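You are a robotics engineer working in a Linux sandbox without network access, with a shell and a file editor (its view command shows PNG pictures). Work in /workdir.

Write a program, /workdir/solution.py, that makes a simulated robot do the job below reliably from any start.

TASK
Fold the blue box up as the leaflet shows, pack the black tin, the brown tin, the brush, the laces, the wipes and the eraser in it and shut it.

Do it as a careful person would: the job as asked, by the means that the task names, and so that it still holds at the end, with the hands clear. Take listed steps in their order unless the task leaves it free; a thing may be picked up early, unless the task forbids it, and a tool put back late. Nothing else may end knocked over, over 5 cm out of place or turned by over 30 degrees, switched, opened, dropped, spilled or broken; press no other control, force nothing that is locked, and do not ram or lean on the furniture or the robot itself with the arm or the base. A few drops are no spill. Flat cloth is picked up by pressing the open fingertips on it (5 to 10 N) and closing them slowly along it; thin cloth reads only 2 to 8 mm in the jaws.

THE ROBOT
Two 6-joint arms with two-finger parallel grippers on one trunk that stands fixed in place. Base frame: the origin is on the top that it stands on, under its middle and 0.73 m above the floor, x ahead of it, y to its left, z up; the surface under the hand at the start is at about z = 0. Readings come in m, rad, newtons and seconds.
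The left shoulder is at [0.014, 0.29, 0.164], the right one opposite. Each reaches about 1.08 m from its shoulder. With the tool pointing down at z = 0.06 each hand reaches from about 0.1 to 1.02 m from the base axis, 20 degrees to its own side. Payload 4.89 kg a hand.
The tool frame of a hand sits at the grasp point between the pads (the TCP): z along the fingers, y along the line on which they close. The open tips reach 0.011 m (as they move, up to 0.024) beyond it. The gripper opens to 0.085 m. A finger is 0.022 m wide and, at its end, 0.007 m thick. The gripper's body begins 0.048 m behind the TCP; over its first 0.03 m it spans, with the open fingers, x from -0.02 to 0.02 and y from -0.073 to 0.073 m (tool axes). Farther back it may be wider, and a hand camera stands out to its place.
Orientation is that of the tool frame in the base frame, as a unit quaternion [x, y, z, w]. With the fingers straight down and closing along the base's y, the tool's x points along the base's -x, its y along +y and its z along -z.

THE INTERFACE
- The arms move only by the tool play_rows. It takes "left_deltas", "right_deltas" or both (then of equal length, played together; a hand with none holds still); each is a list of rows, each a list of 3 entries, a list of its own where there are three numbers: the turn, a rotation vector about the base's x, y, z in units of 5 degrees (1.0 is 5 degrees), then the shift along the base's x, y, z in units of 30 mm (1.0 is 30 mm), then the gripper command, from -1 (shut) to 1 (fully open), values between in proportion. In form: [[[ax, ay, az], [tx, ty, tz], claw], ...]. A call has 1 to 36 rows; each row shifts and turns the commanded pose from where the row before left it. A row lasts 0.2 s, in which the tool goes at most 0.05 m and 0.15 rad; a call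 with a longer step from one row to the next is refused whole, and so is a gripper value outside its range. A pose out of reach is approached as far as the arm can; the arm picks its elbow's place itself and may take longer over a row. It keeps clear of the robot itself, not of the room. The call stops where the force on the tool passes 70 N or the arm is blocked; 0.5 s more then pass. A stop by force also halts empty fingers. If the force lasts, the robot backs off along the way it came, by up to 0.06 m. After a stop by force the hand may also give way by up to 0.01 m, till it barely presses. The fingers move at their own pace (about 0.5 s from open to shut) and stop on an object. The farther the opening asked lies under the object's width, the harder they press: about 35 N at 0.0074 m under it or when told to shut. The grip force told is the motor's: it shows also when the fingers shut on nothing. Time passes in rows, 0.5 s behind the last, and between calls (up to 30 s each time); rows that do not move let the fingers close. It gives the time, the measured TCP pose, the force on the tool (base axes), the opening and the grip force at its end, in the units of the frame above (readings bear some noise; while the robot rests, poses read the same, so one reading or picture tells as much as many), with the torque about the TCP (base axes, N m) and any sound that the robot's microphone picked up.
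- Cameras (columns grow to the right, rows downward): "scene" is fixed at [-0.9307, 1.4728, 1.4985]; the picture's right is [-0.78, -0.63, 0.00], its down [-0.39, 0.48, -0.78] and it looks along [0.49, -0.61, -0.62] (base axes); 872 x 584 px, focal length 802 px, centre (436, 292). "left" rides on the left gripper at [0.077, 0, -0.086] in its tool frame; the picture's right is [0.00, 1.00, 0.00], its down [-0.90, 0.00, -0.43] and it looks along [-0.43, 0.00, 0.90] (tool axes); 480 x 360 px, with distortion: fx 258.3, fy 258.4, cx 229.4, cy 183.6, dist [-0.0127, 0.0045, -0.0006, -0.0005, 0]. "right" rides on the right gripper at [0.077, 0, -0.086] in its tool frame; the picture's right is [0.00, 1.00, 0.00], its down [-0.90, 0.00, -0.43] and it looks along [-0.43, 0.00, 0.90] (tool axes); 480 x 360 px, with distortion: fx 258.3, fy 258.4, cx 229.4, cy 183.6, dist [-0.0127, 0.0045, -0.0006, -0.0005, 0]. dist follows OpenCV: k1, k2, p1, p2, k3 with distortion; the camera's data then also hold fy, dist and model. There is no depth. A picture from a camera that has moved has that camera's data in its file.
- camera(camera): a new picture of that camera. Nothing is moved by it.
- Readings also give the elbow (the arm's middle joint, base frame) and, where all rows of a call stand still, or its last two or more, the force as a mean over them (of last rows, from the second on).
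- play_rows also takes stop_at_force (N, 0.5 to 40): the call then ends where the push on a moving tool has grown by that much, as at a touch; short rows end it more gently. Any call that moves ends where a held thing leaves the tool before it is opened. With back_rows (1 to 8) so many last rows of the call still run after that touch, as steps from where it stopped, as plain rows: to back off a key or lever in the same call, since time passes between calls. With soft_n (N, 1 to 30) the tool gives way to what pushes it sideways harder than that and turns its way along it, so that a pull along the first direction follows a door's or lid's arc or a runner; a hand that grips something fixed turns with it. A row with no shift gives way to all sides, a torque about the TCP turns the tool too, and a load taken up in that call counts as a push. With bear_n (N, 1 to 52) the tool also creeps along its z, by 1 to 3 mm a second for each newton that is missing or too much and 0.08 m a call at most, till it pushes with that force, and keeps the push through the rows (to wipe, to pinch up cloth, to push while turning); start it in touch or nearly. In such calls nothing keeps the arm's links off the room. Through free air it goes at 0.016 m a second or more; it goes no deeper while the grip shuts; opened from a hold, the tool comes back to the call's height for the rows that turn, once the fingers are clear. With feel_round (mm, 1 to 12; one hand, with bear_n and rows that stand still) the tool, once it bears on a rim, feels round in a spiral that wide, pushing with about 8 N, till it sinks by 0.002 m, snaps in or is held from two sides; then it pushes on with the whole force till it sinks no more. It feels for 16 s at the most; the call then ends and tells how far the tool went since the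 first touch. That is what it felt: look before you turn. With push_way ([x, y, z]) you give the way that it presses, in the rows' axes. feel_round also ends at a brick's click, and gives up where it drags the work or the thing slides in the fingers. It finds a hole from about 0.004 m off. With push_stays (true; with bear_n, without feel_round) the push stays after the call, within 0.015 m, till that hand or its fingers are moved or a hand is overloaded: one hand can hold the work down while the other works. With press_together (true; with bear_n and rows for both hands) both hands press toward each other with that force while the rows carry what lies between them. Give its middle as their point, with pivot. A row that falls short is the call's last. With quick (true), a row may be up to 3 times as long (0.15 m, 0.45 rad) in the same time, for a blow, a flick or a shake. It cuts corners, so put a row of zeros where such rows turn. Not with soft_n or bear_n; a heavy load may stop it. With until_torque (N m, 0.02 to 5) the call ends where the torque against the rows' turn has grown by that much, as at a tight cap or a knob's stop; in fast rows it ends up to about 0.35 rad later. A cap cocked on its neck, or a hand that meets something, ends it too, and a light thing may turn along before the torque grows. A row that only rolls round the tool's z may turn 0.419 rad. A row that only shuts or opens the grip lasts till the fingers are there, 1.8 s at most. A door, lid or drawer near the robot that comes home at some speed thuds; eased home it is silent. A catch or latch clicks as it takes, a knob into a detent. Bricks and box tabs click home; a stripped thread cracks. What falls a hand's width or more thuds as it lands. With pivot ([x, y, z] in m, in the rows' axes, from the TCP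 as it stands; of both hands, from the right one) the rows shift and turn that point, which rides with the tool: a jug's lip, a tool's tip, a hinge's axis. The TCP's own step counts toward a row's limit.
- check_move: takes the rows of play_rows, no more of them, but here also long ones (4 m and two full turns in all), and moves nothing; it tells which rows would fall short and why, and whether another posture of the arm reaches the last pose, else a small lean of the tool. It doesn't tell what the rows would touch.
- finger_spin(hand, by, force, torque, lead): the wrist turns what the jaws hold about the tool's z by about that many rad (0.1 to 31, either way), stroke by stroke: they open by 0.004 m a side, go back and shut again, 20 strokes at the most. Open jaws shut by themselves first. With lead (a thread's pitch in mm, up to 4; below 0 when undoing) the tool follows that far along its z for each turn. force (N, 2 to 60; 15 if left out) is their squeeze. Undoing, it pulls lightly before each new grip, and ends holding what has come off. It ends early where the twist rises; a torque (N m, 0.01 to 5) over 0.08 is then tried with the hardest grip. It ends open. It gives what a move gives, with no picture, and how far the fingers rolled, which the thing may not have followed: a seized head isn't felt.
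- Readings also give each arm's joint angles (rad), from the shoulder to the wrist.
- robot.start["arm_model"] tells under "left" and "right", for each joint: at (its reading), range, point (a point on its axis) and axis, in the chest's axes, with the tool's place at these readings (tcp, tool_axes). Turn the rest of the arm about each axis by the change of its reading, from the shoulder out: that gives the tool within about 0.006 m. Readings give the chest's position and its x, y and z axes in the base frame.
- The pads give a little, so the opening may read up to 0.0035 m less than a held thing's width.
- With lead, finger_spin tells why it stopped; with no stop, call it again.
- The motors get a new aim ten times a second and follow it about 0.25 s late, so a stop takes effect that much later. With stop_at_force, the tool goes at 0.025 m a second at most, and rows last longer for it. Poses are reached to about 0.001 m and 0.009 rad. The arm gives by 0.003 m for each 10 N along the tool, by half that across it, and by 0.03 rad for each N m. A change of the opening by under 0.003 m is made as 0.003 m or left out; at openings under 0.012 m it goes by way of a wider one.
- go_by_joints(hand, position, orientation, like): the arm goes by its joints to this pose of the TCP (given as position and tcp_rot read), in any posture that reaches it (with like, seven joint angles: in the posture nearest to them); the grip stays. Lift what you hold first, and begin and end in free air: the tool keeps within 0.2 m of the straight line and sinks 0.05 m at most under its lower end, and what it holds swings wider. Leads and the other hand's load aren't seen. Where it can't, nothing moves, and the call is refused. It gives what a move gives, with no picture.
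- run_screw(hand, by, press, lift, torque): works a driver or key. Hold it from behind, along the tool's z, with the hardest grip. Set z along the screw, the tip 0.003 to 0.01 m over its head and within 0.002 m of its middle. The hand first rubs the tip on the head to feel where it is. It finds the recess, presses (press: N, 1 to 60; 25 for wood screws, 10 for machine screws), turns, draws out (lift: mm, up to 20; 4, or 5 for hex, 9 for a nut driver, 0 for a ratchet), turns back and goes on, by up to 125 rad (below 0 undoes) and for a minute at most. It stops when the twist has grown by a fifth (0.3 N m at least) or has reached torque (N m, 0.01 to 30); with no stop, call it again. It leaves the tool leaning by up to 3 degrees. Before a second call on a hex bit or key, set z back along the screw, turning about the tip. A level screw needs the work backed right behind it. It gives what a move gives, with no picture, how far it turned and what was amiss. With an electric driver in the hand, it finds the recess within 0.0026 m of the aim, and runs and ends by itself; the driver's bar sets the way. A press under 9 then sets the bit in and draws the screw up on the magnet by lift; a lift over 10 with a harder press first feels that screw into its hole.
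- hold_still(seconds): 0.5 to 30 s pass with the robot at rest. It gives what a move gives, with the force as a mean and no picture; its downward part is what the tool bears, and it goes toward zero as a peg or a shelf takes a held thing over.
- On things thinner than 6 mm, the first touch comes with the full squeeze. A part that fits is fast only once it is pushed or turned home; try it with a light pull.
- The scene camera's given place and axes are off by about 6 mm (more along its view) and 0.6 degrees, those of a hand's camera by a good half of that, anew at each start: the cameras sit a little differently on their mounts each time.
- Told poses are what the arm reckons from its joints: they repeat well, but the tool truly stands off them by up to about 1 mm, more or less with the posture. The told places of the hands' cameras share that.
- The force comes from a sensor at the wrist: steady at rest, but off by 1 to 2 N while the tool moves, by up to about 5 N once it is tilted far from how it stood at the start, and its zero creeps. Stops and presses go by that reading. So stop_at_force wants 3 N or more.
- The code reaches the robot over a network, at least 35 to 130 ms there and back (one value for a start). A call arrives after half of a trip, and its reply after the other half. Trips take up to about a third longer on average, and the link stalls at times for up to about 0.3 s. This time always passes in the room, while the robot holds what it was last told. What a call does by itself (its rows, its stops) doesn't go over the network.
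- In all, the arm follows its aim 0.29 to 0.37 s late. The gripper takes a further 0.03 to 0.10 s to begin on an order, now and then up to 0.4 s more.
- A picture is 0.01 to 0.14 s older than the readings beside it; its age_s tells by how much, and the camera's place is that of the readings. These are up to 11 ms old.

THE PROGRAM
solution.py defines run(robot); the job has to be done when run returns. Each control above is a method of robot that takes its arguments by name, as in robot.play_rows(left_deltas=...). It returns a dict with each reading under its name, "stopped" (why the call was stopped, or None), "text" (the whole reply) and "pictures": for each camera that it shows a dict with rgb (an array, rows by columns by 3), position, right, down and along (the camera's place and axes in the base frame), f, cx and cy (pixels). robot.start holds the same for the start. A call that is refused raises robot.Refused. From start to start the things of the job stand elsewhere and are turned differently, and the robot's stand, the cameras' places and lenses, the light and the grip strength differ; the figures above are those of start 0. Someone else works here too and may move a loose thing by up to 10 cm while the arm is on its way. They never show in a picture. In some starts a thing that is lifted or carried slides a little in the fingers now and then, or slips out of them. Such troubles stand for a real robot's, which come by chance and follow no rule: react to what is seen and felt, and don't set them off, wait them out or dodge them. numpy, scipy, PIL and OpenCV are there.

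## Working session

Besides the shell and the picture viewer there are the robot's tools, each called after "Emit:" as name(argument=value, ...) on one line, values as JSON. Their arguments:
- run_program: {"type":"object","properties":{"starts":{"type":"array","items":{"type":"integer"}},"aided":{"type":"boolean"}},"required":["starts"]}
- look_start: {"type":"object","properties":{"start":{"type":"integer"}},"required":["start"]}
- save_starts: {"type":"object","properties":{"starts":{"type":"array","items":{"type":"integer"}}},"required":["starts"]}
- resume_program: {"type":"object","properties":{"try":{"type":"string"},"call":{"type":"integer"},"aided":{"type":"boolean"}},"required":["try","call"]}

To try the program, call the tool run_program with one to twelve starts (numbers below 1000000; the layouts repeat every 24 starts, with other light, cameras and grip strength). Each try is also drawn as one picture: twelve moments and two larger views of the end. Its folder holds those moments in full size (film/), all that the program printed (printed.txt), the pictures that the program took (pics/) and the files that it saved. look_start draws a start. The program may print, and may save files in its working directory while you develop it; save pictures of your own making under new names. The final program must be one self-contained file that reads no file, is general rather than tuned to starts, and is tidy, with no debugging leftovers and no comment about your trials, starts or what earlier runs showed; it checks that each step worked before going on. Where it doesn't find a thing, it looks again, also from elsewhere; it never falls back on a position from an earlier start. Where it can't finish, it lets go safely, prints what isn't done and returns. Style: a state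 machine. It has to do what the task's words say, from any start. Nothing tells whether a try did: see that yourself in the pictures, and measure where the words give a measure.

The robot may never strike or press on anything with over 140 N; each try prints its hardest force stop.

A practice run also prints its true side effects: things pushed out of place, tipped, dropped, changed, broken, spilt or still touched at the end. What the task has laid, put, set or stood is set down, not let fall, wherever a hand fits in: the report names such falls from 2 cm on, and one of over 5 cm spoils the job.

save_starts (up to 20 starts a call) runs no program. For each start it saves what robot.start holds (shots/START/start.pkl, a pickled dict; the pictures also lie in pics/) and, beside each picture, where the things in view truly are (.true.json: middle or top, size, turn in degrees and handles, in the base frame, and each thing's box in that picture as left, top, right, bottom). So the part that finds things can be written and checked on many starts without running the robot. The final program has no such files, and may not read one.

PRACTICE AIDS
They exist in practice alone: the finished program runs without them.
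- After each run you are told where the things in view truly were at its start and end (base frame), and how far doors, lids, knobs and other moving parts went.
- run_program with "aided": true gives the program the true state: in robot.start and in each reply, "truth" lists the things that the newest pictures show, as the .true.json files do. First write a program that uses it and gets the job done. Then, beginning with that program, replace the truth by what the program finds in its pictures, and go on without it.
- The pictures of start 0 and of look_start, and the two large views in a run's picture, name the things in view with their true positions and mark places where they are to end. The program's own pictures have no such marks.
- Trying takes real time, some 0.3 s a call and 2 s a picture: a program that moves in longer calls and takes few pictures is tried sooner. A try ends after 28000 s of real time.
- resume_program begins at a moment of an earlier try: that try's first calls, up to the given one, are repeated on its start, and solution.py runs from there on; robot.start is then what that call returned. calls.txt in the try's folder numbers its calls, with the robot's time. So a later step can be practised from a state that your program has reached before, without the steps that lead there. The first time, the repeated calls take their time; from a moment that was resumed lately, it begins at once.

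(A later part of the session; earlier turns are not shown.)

```bash
cd /workdir && cat src/d_plans.py
```

```text
# ---------------------------------------------------------------------------------------------
# The hands' work on the box. Each piece is a procedure that runs on the robot or as a rehearsal.
# Creases spring back, so they are bent well beyond their angle and kept there for a while.

ENOUGH, LEAST = 0.01, 0.003
ABOVE = 0.1
SET_TIME = 8.0


class Rehearsal:
    """Stands in for the robot, and notes the poses that a piece of work goes through."""

    def __init__(self):
        self.aim, self.moments, self.sounds = {}, [], ""

    def go(self, step=None, rest=None, guard=None, **ways):
        ways = {hand: [way] if isinstance(way, Pose) else list(way) for hand, way in ways.items()}
        count = max(map(len, ways.values()))
        for leg in {0, count // 2, count - 1} if count > 3 else range(count):
            self.aim = {**self.aim, **{hand: way[min(leg, len(way) - 1)] for hand, way in ways.items()}}
            self.moments.append(self.aim)
        self.aim = {**self.aim, **{hand: way[-1] for hand, way in ways.items()}}

    approach = go

    def grip(self, hand, width):
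        self.go(**{hand: self.aim[hand].opened(width)})

    def measured(self, hand):
        return self.aim[hand]

    def opening(self, hand):
        return self.aim[hand].width

    def force(self, hand):
        return np.zeros(3)

    def ignore(self, *_):
        pass

    sync = wait = require = ignore


def rehearse(work, box):
    rehearsal = Rehearsal()
    work(rehearsal, box)
    return rehearsal.moments


def facing(hand, box, degrees):
    """A hand's yaw, given against the box, within the range of its last joint."""
    middle = 45 if hand == "B" else -45
    return box.yaw + middle + wrap(degrees - middle)


def lift_off(rig, hand):
    rig.go(**{hand: rig.aim[hand].at_height(ABOVE)})


def hold_down(rig, hand, pose):
    """Press the card onto the table with both fingertips."""
    rig.go(**{hand: pose.at_height(0.015)})
    rig.sync(hand)
    rig.go(**{hand: pose.at_height(-0.009)}, step=0.006, rest=1)
    rig.require(rig.force(hand)[2] > 10, "the card is not held down")


def pinch(rig, hand, pose, thickness=CARD):
    """Come down over a wall and shut the fingers on it."""
    rig.go(**{hand: pose.backed(0.04)})
    rig.sync(hand)
    rig.go(**{hand: pose}, step=0.015)
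    rig.grip(hand, 0.0)
    rig.require(thickness - 0.002 < rig.opening(hand) < thickness + 0.003, "the card is not in the fingers")


def let_go(rig, hand, width):
    rig.grip(hand, width)
    back = rig.aim[hand].backed(0.04)
    rig.go(**{hand: [back, back.at_height(max(ABOVE, back.point[2]))]})


def pusher(hand, box, hinge, outward):
    """Poses of the shut fingers, by their face toward a hinge: out from it, height and lean."""
    yaw = facing(hand, box, hinge.yaw - box.yaw + 180 * outward)
    return lambda out, height, lean=0.0: Pose(hinge.at(out, 0.0, height), yaw, hinge.way(0) * lean, 0.0,
                                              (-FINGER_HALF if outward else FINGER_HALF, 0.0))


@dataclass(frozen=True)
class Crease:
    """How to bend a flat panel: its length, how hard (m) and how far its edge is prised up, and
    at what radius and to what angle it is then pushed."""
    panel: str
    length: float
    squeeze: float
    prised: int
    radius: float
    top: float


def prise(rig, hand, at, crease):
    """Press on the edge of a flat panel and take it up along its arc, till a finger fits under it."""
    start, radius = crease.length + 0.006, crease.length - crease.squeeze
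    rig.go(**{hand: at(start, 0.008, -3)})
    rig.sync(hand)
    rig.go(**{hand: at(start, -0.002, -3)}, step=0.005, rest=1)
    table = rig.measured(hand).point[2]
    rig.require(table < 0.0022, "the finger stands on the card")
    rig.go(**{hand: [at(start, table + 0.0002, -3), at(radius, table + 0.0002, -3)]}, step=0.003)
    way = [arc(radius, angle) for angle in range(5, crease.prised + 1, 5)]
    rig.go(**{hand: [at(out, up + table - 0.001, -3) for out, up in way]}, step=0.01)
    rig.wait(2.0)
    rig.go(**{hand: [at(start, way[-1][1] + 0.004, -3), at(start, 0.004, -3)]}, step=0.01)


def fold_panel(rig, box, crease, hand, along, outward, depth, aside, twist, lean):
    """One hand holds the card down while the other turns a flat panel up and over."""
    panel, holder = PANELS[crease.panel], other(hand)
    hinge = box.frame(*panel.hinge, panel.out)
    at = pusher(hand, box, hinge.frame(0.0, along), outward)
    hold = Pose(hinge.at(-depth, aside, ABOVE), facing(holder, box, panel.out + twist), hinge.way(180) * lean, 0.06)
    rig.approach(**{holder: hold, hand: at(crease.length + 0.006, ABOVE, -3)})
    hold_down(rig, holder, hold)
    prise(rig, hand, at, crease)
    edge = [arc(crease.length, angle) for angle in range(20, 81, 10)]
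    rig.go(**{hand: [at(out + CARD / 2, max(0.004, up - 0.014)) for out, up in edge]}, step=0.01)
    way = [at(crease.radius * c + CARD / 2 * s, crease.radius * s + CARD / 2 * (1 - c))
           for c, s in (arc(1.0, angle) for angle in np.linspace(90, crease.top, 7))]
    rig.go(**{hand: way}, step=0.01)
    rig.wait(SET_TIME)
    clear = crease.length * (0.5 if crease.top > 120 else 0.9)
    rig.go(**{hand: way[::-1] + [at(clear, crease.length - 0.012), at(clear, ABOVE)]}, step=0.02)
    lift_off(rig, holder)


def panel_folds(crease, alongs, depths):
    return [partial(fold_panel, crease=crease, hand=hand, along=along, outward=outward, depth=depth, aside=along + off,
                    twist=twist, lean=lean)
            for twist, lean in ((0, 10), (180, 10), (0, -6)) for off in (0.0, 0.03, -0.03) for depth in depths
            for along in alongs for outward in (True, False) for hand in "AB"]


def side_folds(panel):
    return panel_folds(Crease(panel, 0.053, 0.006, 40, 0.0395, 138), (0.0, 0.03, -0.03, 0.055, -0.055, 0.068, -0.068),
                       (0.157, 0.19, 0.23, 0.13))


def wing_folds(panel, along):
    return panel_folds(Crease(panel, 0.045, 0.006, 40, 0.033, 160), (0.0, along), (0.142, 0.17))


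def inner_wall_folds():
    return panel_folds(Crease("wall top", 0.0577, 0.0047, 50, 0.041, 106), (0.0, 0.025, -0.025, 0.088),
                       (0.185, 0.155, 0.13, 0.11))


def flap_folds():
    return panel_folds(Crease("flap", 0.045, 0.006, 40, 0.033, 104), (-0.03, -0.055, 0.0), (0.128, 0.15))


def side_pinch(hand, box, sx, y, lean=0.0, flip=0):
    """The open hand over a side wall."""
    return Pose(box.at(sx * (FLOOR_X + 0.004), y, 0.03), facing(hand, box, (90 if hand == "B" else -90) + flip),
                box.way(0) * 8 * sx + box.way(90) * lean, 0.04)


def front_pinch(hand, box, x, flip=0):
    """The open hand over the finished front wall."""
    return Pose(box.at(x, -0.083, 0.035), facing(hand, box, flip), width=0.03)


def inner_pinch(hand, box, x, flip=0):
    """The open hand over the inner wall, while the front wall still lies flat."""
    return Pose(box.at(x, -0.146, 0.029), facing(hand, box, flip), width=0.075)


def fold_ear(rig, box, sx, sy, lean, away):
    """One hand keeps the side wall upright while the other turns its ear in."""
    hand = "A" if sy > 0 else "B"
    holder = other(hand)

    def at(angle, gap=0.0):
        c, s = arc(1.0, angle)
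        off = CARD / 2 + gap + 0.013 * abs(c) + FINGER_HALF * abs(s)
        return Pose(box.at(sx * (0.111 - 0.036 * s + off * c), sy * (0.0835 + 0.036 * c + off * s), 0.028),
                    box.yaw - 90 * sy, box.way(90) * sy * lean * max(0.0, angle - 60) / 90)

    hold = side_pinch(holder, box, sx, -sy * 0.055, -sy * away)
    rig.approach(**{holder: hold.backed(0.07), hand: at(0, 0.012).at_height(ABOVE)})
    pinch(rig, holder, hold)
    rig.go(**{hand: at(0, 0.012)})
    rig.sync(hand)
    rig.go(**{hand: [at(a) for a in np.linspace(0, 152, 12)]}, step=0.012)
    rig.wait(SET_TIME)
    rig.go(**{hand: [at(a) for a in np.linspace(152, 75, 5)] + [at(75).at_height(ABOVE)]}, step=0.02)
    let_go(rig, holder, hold.width)


def ear_folds(sx, sy):
    return [partial(fold_ear, sx=sx, sy=sy, lean=lean, away=away) for lean, away in ((12, 0), (0, 12), (12, 12), (20, 6))]


def floor_hold(box, x, lean):
    return Pose(box.at(x, 0.048, ABOVE), box.yaw - 90, box.way(90) * lean, 0.03)


def raise_front_wall(rig, box, x, lean):
    """Take the inner wall and lead it along the front wall's arc."""
    def at(angle, z, width=0.0):
        out, up = arc(0.0595, angle)
        return Pose(box.at(x, -FLOOR_Y - out, z + up), box.yaw, width=width)

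    hold = floor_hold(box, x, lean)
    rig.approach(A=hold, B=at(0, ABOVE, 0.075))
    hold_down(rig, "A", hold)
    pinch(rig, "B", at(0, 0.029, 0.075))
    rig.go(B=[at(a, 0.017) for a in range(10, 91, 10)], step=0.01)
    rig.wait(SET_TIME)
    rig.grip("B", 0.075)
    rig.go(B=rig.aim["B"].at_height(0.14))
    lift_off(rig, "A")


def lock_front_wall(rig, box, x, lean):
    """Roll the inner wall over the ears, squeeze it to the front wall and press its tabs home."""
    def inner(y, z):
        return Pose(box.at(-0.02, y, z), box.yaw, width=0.03, offset=(0.0, 0.015))

    def outer(width, y, z):
        return Pose(box.at(-0.02, y, z), box.yaw, width=width, offset=(0.0, -width / 2))

    def press(z):
        return Pose(box.at(0.075, -0.083, z), box.yaw - 180, box.way(0) * 20)

    hold = floor_hold(box, x, lean)
    rig.approach(A=hold, B=inner(-0.165, 0.14))
    hold_down(rig, "A", hold)
    rig.go(B=inner(-0.165, 0.085))
    rig.sync("B")
    rig.go(B=[inner(-0.1, 0.088), inner(-0.075, 0.088), inner(-0.064, 0.078), inner(-0.061, 0.066)], step=0.008)
    rig.go(B=inner(-0.061, 0.032), step=0.004, rest=2)
    for width in (0.026, 0.022, 0.018, 0.014, 0.01):
        rig.go(B=outer(width, max(-0.0895, -0.083 - width / 2), 0.017 + width / 2), step=0.004, rest=3)
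    rig.go(B=outer(0.0, -0.083, 0.022), step=0.004, rest=3)
    rig.require(0.0075 < rig.opening("B") < 0.012, "the inner wall is not against the front wall")
    rig.go(B=outer(0.0, -0.083, 0.02).opened(0.009), rest=2)
    lift_off(rig, "A")
    rig.go(A=[Pose(box.at(0.1, 0.06, ABOVE), box.yaw - 180), press(ABOVE), press(0.066)])
    rig.sync("A")
    rig.go(A=press(0.043), step=0.002, rest=4)
    lift_off(rig, "A")
    let_go(rig, "B", 0.03)


def front_works(work):
    return [partial(work, x=x, lean=lean) for x in (0.0, 0.025, -0.025) for lean in (14, 22)]


def shut_lid(rig, box, tilt):
    """Raise the back wall by the flap, push the lid over, tuck the flap in and press the lid down."""
    def flap(angle, width=0.0):
        lean = min(angle, 40)
        return Pose(box.at(0.0, FLOOR_Y + arc(0.2175, angle)[0] - arc(0.025, lean)[1],
                           CARD / 2 + arc(0.2175, angle)[1] + arc(0.025, lean)[0]), box.yaw, box.way(-90) * lean, width)

    def behind(y, z):
        return Pose(box.at(0.0, y, z), box.yaw, box.way(0) * tilt, offset=(0.0, -0.013))

    def on_lid(angle, along, width=0.0):
        c, s = arc(1.0, angle)
        return Pose(box.at(0.0, FLOOR_Y - along * s + 0.002 * c, 0.0545 + along * c + 0.002 * s), box.yaw,
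                    box.way(90) * np.interp(angle, [0, 10, 70], [0, 20, 33]), width,
                    (0.0, -width / 2 - np.interp(angle, [0, 20, 55], [0.013, 0.009, 0.0])))

    def tucker(y, z):
        return Pose(box.at(0.0, y, z), box.yaw + 90, box.way(-90) * 6 + box.way(0) * tilt, 0.0, (-FINGER_HALF, 0.0))

    hold = front_pinch("B", box, 0.04)
    rig.approach(B=hold.at_height(ABOVE), A=flap(0, 0.07).at_height(ABOVE))
    pinch(rig, "B", hold, 3 * CARD)
    pinch(rig, "A", flap(0, 0.07))
    rig.go(A=[flap(a) for a in range(5, 76, 5)], step=0.02)
    rig.wait(3.0)
    rig.go(A=[flap(a) for a in range(70, 44, -5)], step=0.02)
    rig.grip("A", 0.07)
    rig.go(A=[rig.aim["A"].backed(0.04), behind(0.24, 0.22), behind(0.325, 0.18), behind(0.325, 0.075)])
    rig.go(A=[behind(FLOOR_Y + arc(0.2165, a)[0] + 0.002, arc(0.2165, a)[1] - 0.014) for a in range(25, 91, 5)], step=0.02)
    rig.go(A=[on_lid(a, 0.148) for a in range(5, 31, 5)], step=0.02)
    rig.grip("B", hold.width)
    rig.go(B=[hold.at_height(0.07), tucker(-0.125, 0.085)])
    rig.go(A=[on_lid(a, 0.148) for a in range(35, 71, 5)], step=0.02)
    rig.go(A=[on_lid(71, 0.148 - width / 2, width) for width in (0.015, 0.03, 0.045, 0.06, 0.075)]
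           + [on_lid(73, 0.068, 0.075)], step=0.01, rest=1)
    rig.go(B=[tucker(-0.105, 0.07), tucker(-0.09, 0.066), tucker(-0.078, 0.061), tucker(-0.073, 0.06)], step=0.005, rest=2)
    rig.go(A=rig.aim["A"].shifted(-0.014 * UP), B=tucker(-0.078, 0.06), step=0.002, rest=2)
    rig.go(B=[tucker(-0.1, 0.07), tucker(-0.11, 0.11)], step=0.01)
    rig.go(B=[tucker(-0.044, 0.11), tucker(-0.044, 0.085)])
    rig.go(B=tucker(-0.044, 0.056), step=0.004, rest=2)
    rig.wait(5.0)
    rig.go(A=rig.aim["A"].backed(0.08), B=tucker(-0.044, 0.13))


def drag_box(rig, box, goal, hand, hold, thickness):
    """Take the box by a wall and slide it to a place."""
    start = hold(hand, box)
    rig.approach(**{hand: start.backed(0.07)})
    pinch(rig, hand, start, thickness)
    rig.go(**{hand: [hold(hand, box.toward(goal, part)).opened(0.0) for part in np.linspace(0.125, 1, 8)]},
           step=0.015, rest=1)
    let_go(rig, hand, start.width)


def drags(carton, goal):
    """The ways to slide the box, by the walls that stand."""
    holds = []
    if carton.angle("wall top") > 60:
        holds += [(partial(front_pinch, x=x), 3 * CARD) for x in (0.0, 0.04, -0.04)]
    for sx, side in ((1, "far side"), (-1, "near side")):
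        if carton.angle(side) > 60:
            holds += [(partial(side_pinch, sx=sx, y=y), CARD) for y in (0.0, 0.045, -0.045)]
    if carton.angle("inner wall") > 35 and carton.angle("front wall") < 15:
        holds += [(partial(inner_pinch, x=x), CARD) for x in (0.0, 0.04, 0.085, -0.04)]
    return [partial(drag_box, goal=goal, hand=hand, hold=partial(hold, flip=flip), thickness=thickness)
            for hold, thickness in holds for flip in (0, 180) for hand in "BA"]


# ---------------------------------------------------------------------------------------------
# Carrying the items.

HOVER = 0.075
PARK = Place(0.37, -0.4, 0.0)


@dataclass(frozen=True)
class Grasp:
    """A way to hold an item: turned against it, leaning about the closing axis and canted across it."""
    kind: Kind
    hand: str
    twist: float
    lean: float = 0.0
    cant: float = 0.0
    play: float = 0.024

    @property
    def span(self):
        return self.kind.width if self.kind.round or self.twist % 180 == 0 else self.kind.length

    def pose(self, place, rise=0.0):
        """The hand, shut on the item."""
        ahead, aside = arc(1.0, self.lean)
        droop = FINGER_HALF * abs(aside) + (self.span + self.play) / 2 * abs(arc(1.0, self.cant)[1])
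        z = max(self.kind.height - 0.004 - 0.008 * ahead, 0.003 + droop) + rise
        way = place.way(self.twist)
        lean = way * self.lean + place.way(self.twist + 90) * self.cant
        return unwound(self.hand, Pose(place.at(0, 0, z) - 0.008 * aside * way, place.yaw + self.twist, lean, self.span))

    def around(self, place):
        """The hand, open round the item."""
        return self.pose(place).opened(min(OPEN, self.span + self.play))

    def balls(self, pose):
        """The balls of the item, in the hand at a pose."""
        frame = Place(pose.point[0], pose.point[1], pose.yaw - self.twist)
        x, y = self.kind.length / 2 - 0.011, self.kind.width / 2 - 0.011
        return np.array([(*frame.at(i * x, j * y, pose.point[2]), 0.012) for i in (-1, 0, 1) for j in (-1, 1)])

    def taking_gap(self, room, place, floor=-1.0):
        pose = self.around(place)
        poses = [pose, pose.backed(0.035), pose.backed(HOVER), pose.shifted(UP * 0.045)]
        return room.least_gap([{self.hand: p} for p in poses], floor)

    def setting_gap(self, room, place, rise, floor=-1.0):
        pose = self.pose(place, rise).opened(self.span + 0.006)
        poses = [pose, pose.shifted(UP * 0.03), pose.shifted(UP * HOVER)]
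        return room.least_gap([{self.hand: p} for p in poses], floor)

    def into(self, slot):
        """The ways round in which the item can be set into a slot from this grasp."""
        kind = self.kind
        if self.cant or abs(self.lean) > 24 or not kind.round and (self.twist % 180 != 0) != kind.by_ends:
            return []
        return [slot.frame(0.0, 0.0, flip - self.twist * kind.round) for flip in (0, 180)]


def grasps(kind):
    """All ways to hold an item, the plainest first."""
    twists = range(0, 360, 30) if kind.round else (0, 180, 90, 270) if kind.length < 0.07 else (0, 180)
    leans = [0] + [sign * lean for lean in (12, 24, 34, 42, 50, 56) for sign in (1, -1)]
    awkward = [("B", 12), ("B", -12), ("A", 0), ("A", 10), ("A", -10), ("B", 20), ("B", -20)]
    return ([Grasp(kind, "B", twist, lean, 0, play) for lean in leans for play in (0.024, 0.014) for twist in twists]
            + [Grasp(kind, hand, twist, lean, cant, 0.016) for hand, cant in awkward for lean in leans[:9] for twist in twists])


def try_slot(rig, box, grasp, flip):
    pose = grasp.pose(grasp.into(box.frame(*astuple(grasp.kind.slot)))[flip], CARD)
    rig.go(B=[pose, pose.shifted(UP * HOVER)])


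def packings(kind):
    return [partial(try_slot, grasp=Grasp(kind, "B", 90 * kind.by_ends), flip=flip) for flip in (0, 1)]


def inside_gap(box, kind, place):
    """How far an item stays within the part of the floor that the lid's flaps leave free."""
    return -block_distance(box.local(kind.rim(place)), (-0.098, -0.07, -1.0), (0.098, 0.081, 1.0)).max()


def free_slot(room, name):
    """An item's slot in the box, or the nearest one that has room, or else one on top of the others."""
    kind, box, others = KINDS[name], room.carton.place, Room(items=room.without(name).items)
    reach = (kind.length if kind.by_ends else kind.width) / 2 + 0.014

    def gap_of(slot, _):
        hand = slot.frame(0.0, 0.0, 90 * kind.by_ends)
        fingers = [hand.at(x, y, 0.01) for x in (-FINGER_HALF, 0.0, FINGER_HALF) for y in (-reach, reach)]
        return min(inside_gap(box, kind, slot), others.distance(np.r_[kind.rim(slot), fingers]).min())

    usual = box.frame(*astuple(kind.slot))
    slots = itertools.product(np.arange(-0.08, 0.081, 0.004), np.arange(-0.056, 0.065, 0.004), (0.0, 90.0))
    slot, gap = best_of([usual] + sorted((box.frame(*slot) for slot in slots), key=usual.apart), gap_of, 0.004)
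    return slot if gap > 0.001 else box.frame(0.0, 0.005, kind.slot.yaw)


def packing_gap(room, grasp, slot, floor):
    """The hand's clearance in the box. The balls overstate its knuckles there."""
    return grasp.setting_gap(room.but(items={}), slot, CARD, floor - 0.007) + 0.007


def packing(room, name):
    """The grasp and the slot for packing an item from where it lies; None where there is no room for that."""
    def gap_of(choice, floor):
        grasp, slot = choice
        gap = grasp.taking_gap(room.without(name), room.items[name], max(floor, LEAST))
        return gap if gap <= max(floor, LEAST) else min(gap, packing_gap(room, grasp, slot, floor))

    slot = free_slot(room, name)
    choice, gap = best_of([(grasp, way) for grasp in grasps(KINDS[name]) for way in grasp.into(slot)], gap_of, 0.006)
    return choice if gap > LEAST else None


def when_packing(room, course, name):
    """The room as it will be when an item's turn comes."""
    box = course[name].place
    before = itertools.takewhile(lambda earlier: earlier != name, KINDS)
    return room.but(carton=course[name]).having({n: box.frame(*astuple(KINDS[n].slot)) for n in before})


def table_reach(room):
    """How far ahead there is sure to be table, by the things that stand on it."""
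    reaches = [room.carton.rim()[:, 0].max()] + [place.x + 0.015 for place in room.items.values()]
    return max(reaches + [0.45 if room.leaflet and room.leaflet.x > 0.2 else 0.0])


def parking(room, name, sweep, course, far):
    """The grasp and the spot, short of x = far, for setting an item aside; None where there is none."""
    kind, others, then = KINDS[name], room.without(name), when_packing(room, course, name).without(name)
    gaps = {grasp: grasp.taking_gap(others, room.items[name], LEAST) for grasp in grasps(kind)}
    takes = [grasp for grasp, gap in gaps.items() if gap > max(LEAST, min(0.007, max(gaps.values()) - 0.002))]
    slot = free_slot(then, name)
    packs = [grasp for grasp in (Grasp(kind, "B", 90 * kind.by_ends + flip, lean) for lean in (0, 12, -12) for flip in (0, 180))
             if any(packing_gap(then, grasp, way, 0.005) > 0.005 for way in grasp.into(slot))]
    spots = itertools.product(np.arange(0.02, far, 0.015), np.arange(-0.54, 0.3, 0.015), (0, 90, 45, -45))
    for spot in sorted((Place(*spot) for spot in spots), key=partial(PARK.apart, lever=0.01)) if takes else ():
        rim = kind.rim(spot)
        if rim[:, 0].max() > far or sweep.distance(rim).min() < 0.02 or others.distance(rim).min() < 0.032:
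            continue
        if any(grasp.taking_gap(then, spot, ENOUGH) > ENOUGH for grasp in packs):
            for grasp, goal in itertools.product(takes[:8], (spot, spot.frame(0.0, 0.0, 180))):
                if grasp.setting_gap(others, goal, 0.0, ENOUGH) > ENOUGH:
                    return grasp, goal
    return None


def in_the_way(room, sweep, course):
    """The loose items that lie where the work will pass, or that cannot be packed from where they lie."""
    return [name for name, kind in KINDS.items() if name in course and (
        sweep.distance(kind.rim(room.items[name])).min() < 0.012 or not packing(when_packing(room, course, name), name))]


# ---------------------------------------------------------------------------------------------
# The order of the work, and where on the table each step is done.


@dataclass(frozen=True)
class Step:
    """A piece of work: its variants, a good place for the box, the angles that it leaves, and whether
    the hands keep off the walls that already stand."""
    variants: list
    place: Place
    angles: dict = field(default_factory=dict)
    aloof: bool = False

    def choice(self, room, carton):
        walls = carton.bent(dict.fromkeys(self.angles, 0.0)) if self.aloof else None
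        return choose(room.but(carton=walls), self.variants, carton.place)


MIDDLE, WINGS, FRONT = Place(0.2, 0.015, 8.0), Place(0.2, -0.06, 15.0), Place(0.22, -0.09, 0.0)
STEPS = {
    "far side": Step(side_folds("far side"), Place(0.14, 0.13, 5.0), {"far side": 79}, aloof=True),
    "near side": Step(side_folds("near side"), Place(0.2, 0.135, 10.0), {"near side": 79}, aloof=True),
    "far back ear": Step(ear_folds(1, 1), MIDDLE, {"far back ear": 87}),
    "far front ear": Step(ear_folds(1, -1), MIDDLE, {"far front ear": 87}),
    "near back ear": Step(ear_folds(-1, 1), MIDDLE, {"near back ear": 87}),
    "near front ear": Step(ear_folds(-1, -1), MIDDLE, {"near front ear": 87}),
    "inner wall": Step(inner_wall_folds(), MIDDLE, {"wall top": 5, "inner wall": 54}, aloof=True),
    "front wall": Step(front_works(raise_front_wall), MIDDLE, {"front wall": 50, "wall top": 5, "inner wall": 21}),
    "tabs": Step(front_works(lock_front_wall), MIDDLE,
                 {"front wall": 90, "wall top": 80, "inner wall": 100, "far side": 89, "near side": 89}),
    "far wing": Step(wing_folds("far wing", -0.025), WINGS, {"far wing": 91}, aloof=True),
    "near wing": Step(wing_folds("near wing", 0.025), WINGS, {"near wing": 91}, aloof=True),
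    "flap": Step(flap_folds(), FRONT, {"flap": 58}, aloof=True),
    **{name: Step(packings(kind), FRONT) for name, kind in KINDS.items()},
    "lid": Step([partial(shut_lid, tilt=tilt) for tilt in (0, 6, 12)], FRONT, {"back wall": 88, "lid": 92, "flap": 88}),
}


def choose(room, variants, box):
    """The variant of a piece of work that has room at the box's place, and its clearance."""
    return best_of(variants, lambda work, floor: room.least_gap(rehearse(work, box), floor), ENOUGH)


def steps_gap(room, carton, names, floor=-1.0):
    """The clearance for some steps, all done where the box lies."""
    least = 1.0
    for name in names:
        angles = STEPS[name].angles
        for part in (0.25, 1.0):
            rim = carton.bent({panel: (1 - part) * carton.angle(panel) + part * angles[panel] for panel in angles}).rim()
            rim = rim[rim[:, 2] > 0.012]
            least = min([least, *room.distance(rim), *robot_distance(rim)])
        if least > floor:
            least = min(least, STEPS[name].choice(room, carton)[1])
        if least <= floor:
            break
        carton = carton.bent(angles)
    return least


def slide_gap(room, carton, goal):
    """The clearance for sliding the box to a place; it may stay as close to things as it starts."""
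    gaps = [room.carton_gap(carton.moved(carton.place.toward(goal, part))) for part in np.linspace(0, 1, 6)]
    return min(min(gaps) + max(0.0, ENOUGH - gaps[0]), gaps[-1], choose(room, drags(carton, goal), carton.place)[1])


def workplace(room, carton, names):
    """A place for some steps that the box can be slid to."""
    def gap_of(place, floor):
        gap = steps_gap(room, carton.moved(place), names, floor)
        return gap if gap <= floor or place == carton.place else min(gap, slide_gap(room, carton, place))

    near = STEPS[names[0]].place
    shifts = itertools.product((0, 0.01, -0.01, 0.02, -0.02, 0.035), (0, 0.015, -0.015, 0.03, -0.03), (0, 4, -4))
    places = sorted((Place(near.x + x, near.y + y, near.yaw + yaw) for x, y, yaw in shifts), key=near.apart)
    return best_of([carton.place] + places, gap_of, ENOUGH)[0]


def itinerary(leaflet, carton, names):
    """For each step in its order, the box as it is to lie before that step.

    A flat blank gives no hold, so the first panel is turned up where the blank lies.
    """
    room, names, course, settled = Room(leaflet), list(names), {}, None
    if not drags(carton, carton.place):
        first, _ = best_of([name for name in ("far side", "inner wall") if name in names],
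                           lambda name, floor: steps_gap(room, carton, [name], floor), ENOUGH)
        names.sort(key=lambda name: name != first)
    for index, name in enumerate(names):
        if STEPS[name].place != settled and drags(carton, carton.place):
            settled = STEPS[name].place
            carton = carton.moved(workplace(room, carton, [n for n in names[index:] if STEPS[n].place == settled]))
        course[name] = carton
        carton = carton.bent(STEPS[name].angles)
    return course


class Sweep:
    """The part of the table that the box and the hands will pass over."""

    def __init__(self, leaflet, carton, course):
        self.grid, room = Grid((-0.2, -0.7), (0.7, 0.7), 0.005), Room(leaflet)
        free = np.ones(self.grid.xy.shape[:2], np.uint8)
        for name, before in course.items():
            if before.place != carton.place:
                drag, _ = choose(room, drags(carton, before.place), carton.place)
                self.mark(free, drag, carton, carton.moved(before.place))
            self.mark(free, STEPS[name].choice(room, before)[0], before)
            carton = before.bent(STEPS[name].angles)
        self.map = cv2.distanceTransform(free, cv2.DIST_L2, 5) * self.grid.cell

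    def mark(self, free, work, *cartons):
        moments = rehearse(work, cartons[0].place)
        balls = np.concatenate([hand_balls(pose) for poses in moments for pose in poses.values()])
        low = balls[balls[:, 2] - balls[:, 3] < 0.035]
        points = [low[:, :3] + low[:, 3:] * heading(angle) for angle in range(0, 360, 45)]
        cells = self.grid.cells(np.concatenate(points + [carton.rim() for carton in cartons]))
        cv2.fillConvexPoly(free, cv2.convexHull(np.int32(np.round(cells))), 0)

    def distance(self, points):
        return sample(self.map, self.grid.cells(points))
```

```bash
cd /workdir && cat src/c_room.py src/f_cell.py src/g_job.py
```

```text
# ---------------------------------------------------------------------------------------------
# Room to move. Hands and arms are covered with balls (rows of x, y, z, radius).

ARM_BASE = np.array([0.06, -0.42, 0.164])
TABLE_BACK = -0.025
LEAFLET_HALF, LEAFLET_DEPTH, LEAFLET_TOP, LEAFLET_LEAN = 0.21, 0.193, 0.265, 30.0
RESTS = {"A": [Pose((0.27, 0.31, 0.24), -90.0), Pose((0.36, 0.44, 0.33), -45.0)],
         "B": [Pose((0.28, -0.29, 0.2), 90.0), Pose((0.36, -0.44, 0.33), 45.0)]}


def other(hand):
    return "B" if hand == "A" else "A"


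def hand_balls(pose):
    """The balls of a hand; the first four are its fingertips."""
    half = pose.width / 2
    balls = [(x, s * (half + 0.005), 0.005, 0.005) for x in (-0.007, 0.007) for s in (-1, 1)]
    for s in (-1, 1):
        balls += [(x, s * (half + 0.0065), h, 0.007) for x in (-0.005, 0.005) for h in (0.014, 0.028)]
        balls += [(0, s * (0.9 * half + 0.016), 0.054, 0.016), (0, s * (0.25 * half + 0.042), 0.088, 0.021),
                  (0.08, s * 0.018, 0.122, 0.023)]
    balls += [(-0.04, 0, 0.12, 0.02), (0, 0, 0.11, 0.04), (0, 0, 0.16, 0.044), (0, 0, 0.21, 0.048)]
    balls = np.array(balls)
    local = balls[:, :3] * (1, 1, -1) + (0, 0, pose.lever[2])
    return np.c_[pose.tcp + local @ pose.axes.T, balls[:, 3]]


def arm_swing(wrist):
    """The first joint's angle for a wrist point, told from arm B's base."""
    return math.degrees(math.atan2(wrist[1], wrist[0]) - math.asin(0.134 / max(math.hypot(*wrist[:2]), 0.135)))


def unwound(hand, pose):
    """The same pose, with the yaw that keeps the last joint nearest the middle of its range."""
    side = -1.0 if hand == "A" else 1.0
    swing = side * arm_swing((pose.tcp - 0.242 * pose.axes[:, 2]) * (1, side, 1) - ARM_BASE)
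    return pose.but(yaw=swing + wrap(pose.yaw - swing))


def arm_balls(hand, pose):
    """The balls of an arm (the first eight are its upper arm), and how well it reaches the pose (m)."""
    flip = np.array([1.0, -1.0 if hand == "A" else 1.0, 1.0])
    axes = pose.axes * flip[:, None] * flip
    wrist = pose.tcp * flip - 0.242 * axes[:, 2] - ARM_BASE
    radius = math.hypot(wrist[0], wrist[1])
    swing = arm_swing(wrist)
    ahead, across = heading(swing), heading(swing + 90)
    link = (axes[:, 2] @ ahead) * UP - axes[2, 2] * ahead
    knuckle = wrist - 0.0997 * link / np.linalg.norm(link)
    out, high = knuckle @ ahead, knuckle[2]
    span = math.hypot(out, high)
    raised = math.atan2(out, high) - math.acos(min(1.0, (0.425 ** 2 + span ** 2 - 0.392 ** 2) / (0.85 * span)))
    elbow = 0.425 * (math.sin(raised) * ahead + math.cos(raised) * UP)
    parts = np.linspace(0, 1, 8)[:, None]
    points = np.concatenate([0.138 * across + parts * elbow,
                             (elbow + 0.007 * across) * (1 - parts) + (knuckle - 0.127 * across) * parts,
                             [knuckle - 0.06 * across, knuckle, (knuckle + wrist) / 2, wrist]])
    radii = [0.06] + [0.052] * 6 + [0.06, 0.058] + [0.043] * 6 + [0.05] * 5
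    roll = abs(pose.yaw * flip[1] - swing)
    reach = min(span - 0.15, 0.79 - span, radius - 0.19, ARM_BASE[0] + points[7, 0] + 0.26, (178 - roll) / 400)
    return np.c_[(ARM_BASE + points) * flip, radii], reach


def body_balls(hand, pose):
    return np.concatenate([hand_balls(pose), arm_balls(hand, pose)[0]])


FAR_BALLS = {hand: body_balls(hand, rests[-1]) for hand, rests in RESTS.items()}


def ball_gap(a, b):
    return float((np.linalg.norm(a[:, None, :3] - b[None, :, :3], axis=2) - a[:, None, 3] - b[None, :, 3]).min())


def robot_distance(points):
    """How far points are from the camera mast and from the arms' bases."""
    return np.min([post_distance(points, 0, 0, 0.05, 0.045), post_distance(points, 0, 0, 0.018, 2.0),
                   block_distance(points, (-0.13, -0.027, 0.09), (0.07, 0.027, 0.112)),
                   post_distance(points, ARM_BASE[0], ARM_BASE[1], 0.075, 0.23),
                   post_distance(points, ARM_BASE[0], -ARM_BASE[1], 0.075, 0.23)], axis=0)


@dataclass(frozen=True)
class Room:
    """What stands on the table, and the grasp in which an item is carried.

    The leaflet's frame lies on its foot line, with x pointing behind it.
    """
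    leaflet: Place = None
    carton: Carton = None
    items: dict = field(default_factory=dict)
    load: "Grasp" = None

    def but(self, **changes):
        return replace(self, **changes)

    def without(self, *names):
        return self.but(items={name: place for name, place in self.items.items() if name not in names})

    def having(self, items):
        return self.but(items={**self.items, **items})

    def distance(self, points):
        """How far points are from the leaflet, the items and the box."""
        gaps = [np.full(len(points), 1.0)]
        if self.leaflet:
            u, v, z = self.leaflet.local(points).T
            face = arc(1.0, LEAFLET_LEAN)[1] * z - arc(1.0, LEAFLET_LEAN)[0] * u
            beside = np.abs(v) - LEAFLET_HALF
            front = np.max([face, -u, z - LEAFLET_TOP, u - LEAFLET_DEPTH], axis=0)
            gaps.append(np.where((front > 0) & (beside > 0), np.hypot(front, beside), np.maximum(front, beside)))
        gaps += [item_distance(points, KINDS[name], place) for name, place in self.items.items()]
        if self.carton:
            gaps.append(self.carton.distance(points))
        return np.min(gaps, axis=0)

    def level(self, kind, place):
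        """The height of what an item would lie on at a place."""
        x, y, _ = np.abs(self.carton.place.local(place.at(0, 0)))
        under = [KINDS[name].height for name, lying in self.items.items()
                 if item_distance(kind.rim(place), KINDS[name], lying).min() < -0.002]
        return CARD * (x < FLOOR_X and y < FLOOR_Y) + max(under, default=0.0)

    def gap(self, beside=None, **poses):
        """The least clearance or reach to spare (m) of hands at poses.

        A hand that is not given stands at the pose beside, or else at its farthest rest.
        """
        gaps, bodies = [], []
        for hand in "AB":
            if hand not in poses:
                bodies.append(body_balls(hand, beside) if beside else FAR_BALLS[hand])
                continue
            pose = poses[hand]
            fingers = hand_balls(pose)
            arm, reach = arm_balls(hand, pose)
            load = [self.load.balls(pose)] if self.load and self.load.hand == hand else []
            balls, upper = np.concatenate([fingers, arm[3:], *load]), fingers[fingers[:, 3] > 0.01]
            near = np.minimum(robot_distance(balls[:, :3]), self.distance(balls[:, :3])) - balls[:, 3]
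            gaps += [reach, near.min(), (upper[:, 2] - upper[:, 3]).min(), ball_gap(fingers, arm[:8]),
                     max(pose.point[0] - TABLE_BACK, pose.point[2] * 10)]
            bodies.append(np.concatenate([fingers, arm]))
        return float(min(ball_gap(*bodies) - 0.008, *gaps))

    def least_gap(self, moments, floor=-1.0, beside=None):
        """The least gap over moments (each a dict of poses); it gives up below floor."""
        least = 1.0
        for poses in moments:
            least = min(least, self.gap(beside, **poses))
            if least < floor:
                break
        return least

    def carton_gap(self, carton):
        """Clearance of the box at a place. Card that lies flat passes under the robot's feet."""
        rim = carton.rim()
        gaps = np.r_[self.but(carton=None).distance(rim), robot_distance(rim[rim[:, 2] > 0.012])]
        return float(gaps.min())


def best_of(choices, gap_of, enough):
    """The first choice with enough clearance, or else the one with the most; gives (choice, gap)."""
    best, most = None, -1.0
    for choice in choices:
        gap = gap_of(choice, most)
        if gap > most:
            best, most = choice, gap
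        if most >= enough:
            break
    return best, most


def routes(hand, start, goal):
    """Ways from one pose to another: up, across (straight or through open room) and down."""
    low = max(start.point[2], goal.point[2])
    for z in [low] + [z for z in (0.1, 0.15, 0.22, 0.3, 0.36) if z > low + 0.01]:
        a, b = start.at_height(z), goal.at_height(z)
        yield [a, b, goal]
        yield [a, b.but(yaw=a.yaw, lean=a.lean), b, goal]
        yield [a, a.but(yaw=b.yaw, lean=b.lean), b, goal]
        for x, y in ((0.22, 0.12), (0.27, 0.24), (0.33, 0.33)):
            via = a.but(point=(x, y if hand == "A" else -y, z), lean=(0.0, 0.0, 0.0))
            yield [a, via, via.but(yaw=b.yaw), b, goal]


def sighting(hand, target, yaw, height, tilt=10.0, width=0.0):
    """A pose that holds the hand's camera at a height, with a target in the middle of its free view."""
    pose = Pose((0, 0, 0), yaw, heading(yaw) * tilt, width)
    eye = np.array([target[0], target[1], height]) - heading(yaw) * height * math.tan(math.radians(11 - tilt))
    return unwound(hand, pose.but(point=eye - pose.axes @ (np.array([0.077, 0.0, -0.086]) - pose.lever)))


# ---------------------------------------------------------------------------------------------
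# Moving about, looking and carrying.

TABLE = (-0.05, -0.58), (0.53, 0.45)
SURVEY = [("A", (0.13, 0.2), -90, 0.4, 10), ("B", (0.2, -0.15), 90, 0.42, 10), ("A", (0.27, 0.17), -180, 0.44, 5),
          ("B", (0.25, -0.38), 90, 0.46, 20), ("B", (0.15, 0.1), 0, 0.42, 25), ("B", (0.2, 0.05), 180, 0.4, 0)]
SEARCH = [((0.33, -0.38), 90), ((0.16, -0.2), 0), ((0.36, -0.12), 0), ((0.1, -0.12), 90), ((0.22, 0.14), 90),
          ((0.24, -0.48), 45), ((0.2, -0.3), 150)]


class Cell(Rig):
    """The robot among the things on the table."""

    def __init__(self, robot):
        super().__init__(robot)
        self.room = Room()
        self.mounts = {hand: np.zeros(6) for hand in "AB"}

    def is_at(self, hand, pose):
        now = self.aim[hand]
        return (np.linalg.norm(now.tcp - pose.tcp) < 0.005 and np.abs(now.axes - pose.axes).max() < 0.03
                and now.width == pose.width)

    def travel(self, hand, goal, make_way=True):
        """Take a hand through free air to a pose."""
        if self.is_at(hand, goal):
            return
        room, start = self.room, self.aim[hand].like(goal)
        still = self.aim[other(hand)]

        def gap_of(way, floor):
            steps = self.steps({hand: way}, 0.025, 12.0)
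            return room.least_gap(steps[::3] + steps[1::3] + steps[2::3], floor, still)

        enough = min(0.012, room.gap(still, **{hand: start}), max(room.gap(still, **{hand: goal}), LEAST)) - 0.002
        ways = list(routes(hand, start, goal))
        for _ in range(4):
            way, gap = best_of(ways, gap_of, enough)
            if gap < min(enough - 0.004, LEAST):
                break
            if self.allows(hand, way):
                self.go(**{hand: way}, rest=1, carrying=room.load is not None)
                return self.sync(hand)
            ways = [w for w in ways if w is not way]
        if not make_way:
            raise NoWay(f"the {self.side[hand]} hand finds no free way")
        self.step_aside(other(hand), self.steps({hand: ways[0]}, 0.05, 30.0), make_way=False)
        self.travel(hand, goal, make_way=False)

    def step_aside(self, hand, moments, make_way=True):
        """Take a hand to a rest that leaves room for the other hand's poses."""
        def gap_of(rest, _):
            return min(self.room.gap(poses[other(hand)], **{hand: rest}) for poses in moments)

        rests = [rest.but(width=self.aim[hand].width) for rest in RESTS[hand]]
        self.travel(hand, best_of(rests, gap_of, 0.03)[0], make_way)

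    def approach(self, **poses):
        """Bring the hands to where a piece of work begins, and see that the box has stayed."""
        order = sorted(poses, key=lambda hand: -self.room.gap(self.aim[other(hand)], **{hand: poses[hand]}))
        for hands in (order, order[::-1], order):
            with suppress(NoWay):
                for hand in hands:
                    self.travel(hand, poses[hand])
            if all(self.is_at(hand, pose) for hand, pose in poses.items()):
                return self.glance(order)
        raise Trouble("the hands are in each other's way")

    def glance(self, hands):
        pass

    def perform(self, work, gap):
        """Do a piece of work on the box."""
        box = self.room.carton.place
        self.require(gap > 0, "the hands have no room")
        moments = rehearse(work, box)
        for hand in "AB":
            if hand not in moments[-1]:
                self.step_aside(hand, moments)
        work(self, box)

    def picture(self, hand, level=0.0):
        """A view from where a hand is, of things that lie on a level."""
        picture = self.robot.camera(camera=self.side[hand])["pictures"][self.side[hand]]
        view = View(picture, self.mirror, hand, self.mounts[hand], robot_balls(self.aim, hand))
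        view.position -= level * UP
        return view

    def look(self, hand, target, yaw, height, tilt=10.0):
        """A view of a point on the table, from about a direction and a height."""
        poses = [sighting(hand, (target[0] + x, target[1] + y), yaw + by, height + up, tilt + more)
                 for by in (0, 30, -30, 60, -60, 90, -90) for up in (0.0, 0.08)
                 for x, y in ((0, 0), (0.04, 0), (0, -0.05), (0, 0.05), (0.04, -0.1), (0.04, 0.1)) for more in (0, 14, -14)]
        pose, _ = best_of(poses, lambda pose, _: self.room.gap(**{hand: pose}), 0.02)
        self.step_aside(other(hand), [{hand: pose}])
        self.travel(hand, pose)
        return self.picture(hand)

    def survey(self):
        """Find the box, the leaflet and the items, and the cameras' errors along the way."""
        self.go(**{hand: self.aim[hand].at_height(0.38) for hand in "AB"})
        self.go(A=sighting("A", (0.22, 0.2), 0, 0.52, 22), B=sighting("B", (0.22, -0.2), 0, 0.52, 22), rest=1)
        for _ in range(2):
            views = [self.picture(hand) for hand in "AB"]
            carton = find_carton(views, Carton(Place(0.2, 0.0, 0.0)), range(-180, 180, 4), 0.36)
            if abs(carton.place.yaw) <= 90:
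                break
            self.set_sides(not self.mirrored)
        self.room = Room(carton=carton)
        views += [self.look(*sight) for sight in SURVEY]
        carton, share = fit_carton(views, carton, calibrate=True)
        self.require(share > 0.5, "the box is not found")
        self.room = Room(find_leaflet(views), carton)
        self.room = self.room.having(find_items(views, self.room, KINDS, (-0.05, -0.5), (0.52, 0.14)))

    def search(self, names):
        """Find items: first about where they were last seen, then all over the table."""
        known = [((place.x, place.y), 90) for name, place in self.room.items.items() if name in names]
        self.room = self.room.without(*names)
        for target, yaw in known + SEARCH:
            missing = [name for name in names if name not in self.room.items]
            if missing:
                view = self.look("B", target, yaw, 0.33)
                low, high = np.maximum(np.subtract(target, 0.16), TABLE[0]), np.minimum(np.add(target, 0.16), TABLE[1])
                self.room = self.room.having(find_items([view], self.room, missing, low, high))
        self.require(set(names) <= set(self.room.items), "an item is not found")

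    def see_box(self, expected, height=0.33):
        """Look at the box from both ends. Gives the views and the box, if it is bent as expected."""
        box = expected.place
        self.room = self.room.but(carton=expected)
        views = [self.look("A", box.at(0.0, 0.12), box.yaw - 90, height), self.look("B", box.at(0.0, -0.03), box.yaw + 90, height)]
        carton, share = fit_carton(views, expected, [name for name in ("far side", "near side") if expected.angle(name)])
        if share < 0.5:
            carton, share = fit_carton(views, find_carton(views, expected, range(-40, 41, 4), 0.13))
        self.room = self.room.but(carton=carton)
        return views, share

    def see_item(self, hand, name, place):
        """Where an item lies, in a view from just above a place; None if it is not there."""
        kind, middle = KINDS[name], np.array([place.x, place.y])
        view = self.picture(hand, self.room.without(name).level(kind, place))
        seen = find_items([view], self.room, [name], middle - 0.03, middle + 0.03).get(name)
        return seen and replace(seen, yaw=place.yaw + (0.0 if kind.round else wrap(seen.yaw - place.yaw, 180)))

    def holds(self):
        grasp = self.room.load
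        return grasp is not None and abs(self.opening(grasp.hand) - grasp.span + 0.001) < 0.005

    def take(self, name, grasp):
        """Pick an item up; gives where it lay."""
        hand, place = grasp.hand, self.room.items[name]
        self.travel(hand, grasp.around(place).backed(HOVER))
        seen = self.see_item(hand, name, place)
        self.require(seen and seen.apart(place, 0.03) < 0.012, f"the {name} has moved")
        self.room = self.room.without(name)
        around = grasp.around(seen).shifted(UP * self.room.level(grasp.kind, seen))
        self.go(**{hand: around.backed(0.03)})
        self.sync(hand)
        self.go(**{hand: around}, step=0.005, guard=8)
        self.grip(hand, grasp.span - 0.012)
        self.room = self.room.but(load=grasp)
        self.require(self.holds(), f"the {name} is not in the fingers")
        self.go(**{hand: self.aim[hand].shifted(UP * 0.04)}, step=0.02, carrying=True)
        return seen

    def put(self, name, place):
        """Set the carried item down, and see where it lies."""
        grasp = self.room.load
        hand, level = grasp.hand, self.room.level(grasp.kind, place)
        down = grasp.pose(place, level).opened(self.aim[hand].width)
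        self.travel(hand, down.shifted(UP * (0.07 if level else 0.04)))
        self.require(self.holds(), f"the {name} has slipped out")
        try:
            self.go(**{hand: down}, step=0.005, guard=6, carrying=True)
        except Bump:
            self.require(self.measured(hand).point[2] - down.point[2] < 0.008, f"something lies under the {name}")
        self.grip(hand, grasp.span + 0.005)
        self.room = self.room.but(load=None).having({name: place})
        self.go(**{hand: self.aim[hand].shifted(UP * HOVER)}, step=0.02, rest=1)
        seen = self.see_item(hand, name, place)
        self.require(seen, f"the {name} is not where it was set down")
        self.room = self.room.having({name: seen})

    def carry(self, name, grasp, goal):
        """Take an item to a place; if it cannot be set down there, it goes back."""
        start = self.room.items[name]
        way = [grasp.pose(start.toward(goal, part), HOVER) for part in np.linspace(0, 1, 5)]
        self.step_aside(other(grasp.hand), [{grasp.hand: pose} for pose in way])
        start = self.take(name, grasp)
        try:
            self.put(name, goal)
        except Trouble:
            if self.holds():
                self.go(**{grasp.hand: self.aim[grasp.hand].at_height(ABOVE)}, carrying=True)
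                self.put(name, start)
            raise

    def let_go_all(self):
        """Set down what is carried, loosen the fingers and take the hands up."""
        if self.holds():
            hand = self.room.load.hand
            with suppress(Trouble):
                self.go(**{hand: self.aim[hand].at_height(0.004)}, step=0.005, guard=6)
        self.room = self.room.but(load=None)
        self.wait(0.5)
        self.sync("A", "B")
        for hand in "AB":
            with suppress(Trouble):
                if self.opening(hand) > self.aim[hand].width + 0.001:
                    self.grip(hand, min(OPEN, self.opening(hand) + 0.012))
                back = self.aim[hand].backed(0.03)
                if back.point[2] < 0.17:
                    self.go(**{hand: [back, back.at_height(max(back.point[2], 0.14))]}, step=0.015)


# ---------------------------------------------------------------------------------------------
# The job.

State = Enum("State", "SURVEY FIND PLAN DECIDE PARK SLIDE FOLD CHECK PACK RECOVER LEAVE GIVE_UP DONE")
TRIES = 5


class Job:
    """The state machine. Each state is the method of its name, and gives the next state."""

    def __init__(self, robot):
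        self.cell = Cell(robot)
        self.left = list(STEPS)
        self.course, self.sweep, self.far = {}, None, 0.0
        self.subject = None
        self.failures = Counter()

    def run(self):
        state = State.SURVEY
        while state is not State.DONE:
            try:
                state = getattr(self, state.name.lower())()
            except (Trouble, self.cell.robot.Refused) as trouble:
                print(f"{state.name.lower()} ({self.subject or 'start'}): {trouble}")
                self.failures[self.subject] += 1
                if state is State.GIVE_UP:
                    return
                state = State.RECOVER if self.failures[self.subject] < TRIES else State.GIVE_UP

    def survey(self):
        self.cell.survey()
        return State.FIND

    def find(self):
        """Look again for the items whose place is not known."""
        self.cell.search([name for name in KINDS if name not in self.cell.room.items])
        return State.PLAN

    def plan(self):
        room = self.cell.room
        self.course = itinerary(room.leaflet, room.carton, self.left)
        self.left = list(self.course)
        self.sweep = Sweep(room.leaflet, room.carton, self.course)
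        self.far = self.far or table_reach(room)
        return State.DECIDE

    def decide(self):
        if not self.left:
            return State.LEAVE
        room, self.subject = self.cell.room, self.left[0]
        goal = self.course[self.subject].place
        if in_the_way(room, self.sweep, self.course):
            return State.PARK
        if room.carton.place.apart(goal) > 0.012 and drags(room.carton, goal):
            return State.SLIDE
        return State.PACK if self.subject in KINDS else State.FOLD

    def park(self):
        room = self.cell.room
        for self.subject in in_the_way(room, self.sweep, self.course):
            choice = parking(room, self.subject, self.sweep, self.course, self.far)
            if choice:
                self.cell.carry(self.subject, *choice)
                return State.DECIDE
        raise Trouble("there is no way to set it aside")

    def slide(self):
        cell, goal = self.cell, self.course[self.subject].place
        carton = cell.room.carton
        cell.perform(*choose(cell.room.but(carton=None), drags(carton, goal), carton.place))
        cell.see_box(carton.moved(goal))
        cell.require(cell.room.carton.place.apart(goal) < 0.012, "the box did not follow")
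        return State.DECIDE

    def fold(self):
        room = self.cell.room
        self.cell.perform(*STEPS[self.subject].choice(room.without(*(n for n in KINDS if n not in self.left)), room.carton))
        return State.CHECK

    def check(self):
        cell = self.cell
        views, share = cell.see_box(cell.room.carton.bent(STEPS[self.subject].angles))
        return self.done()

    def pack(self):
        cell, name = self.cell, self.subject
        choice = packing(cell.room, name)
        cell.require(choice, "the hand has no room")
        cell.carry(name, *choice)
        cell.require(inside_gap(cell.room.carton.place, KINDS[name], cell.room.items[name]) > -0.003, "it lies askew")
        return self.done()

    def done(self):
        self.left.remove(self.subject)
        del self.course[self.subject]
        return State.DECIDE

    def recover(self):
        cell = self.cell
        cell.let_go_all()
        if not self.far:
            return State.SURVEY
        cell.see_box(cell.room.carton, 0.42)
        cell.search([name for name in KINDS if name in self.left])
        return State.PLAN

    def leave(self):
        for hand in "BA":
            self.cell.step_aside(hand, [{other(hand): RESTS[other(hand)][0]}])
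        print("The box is folded, packed and shut.")
        return State.DONE

    def give_up(self):
        print("Not done:", ", ".join(self.left) or "taking the hands clear")
        self.cell.let_go_all()
        return State.DONE


def run(robot):
    Job(robot).run()
```

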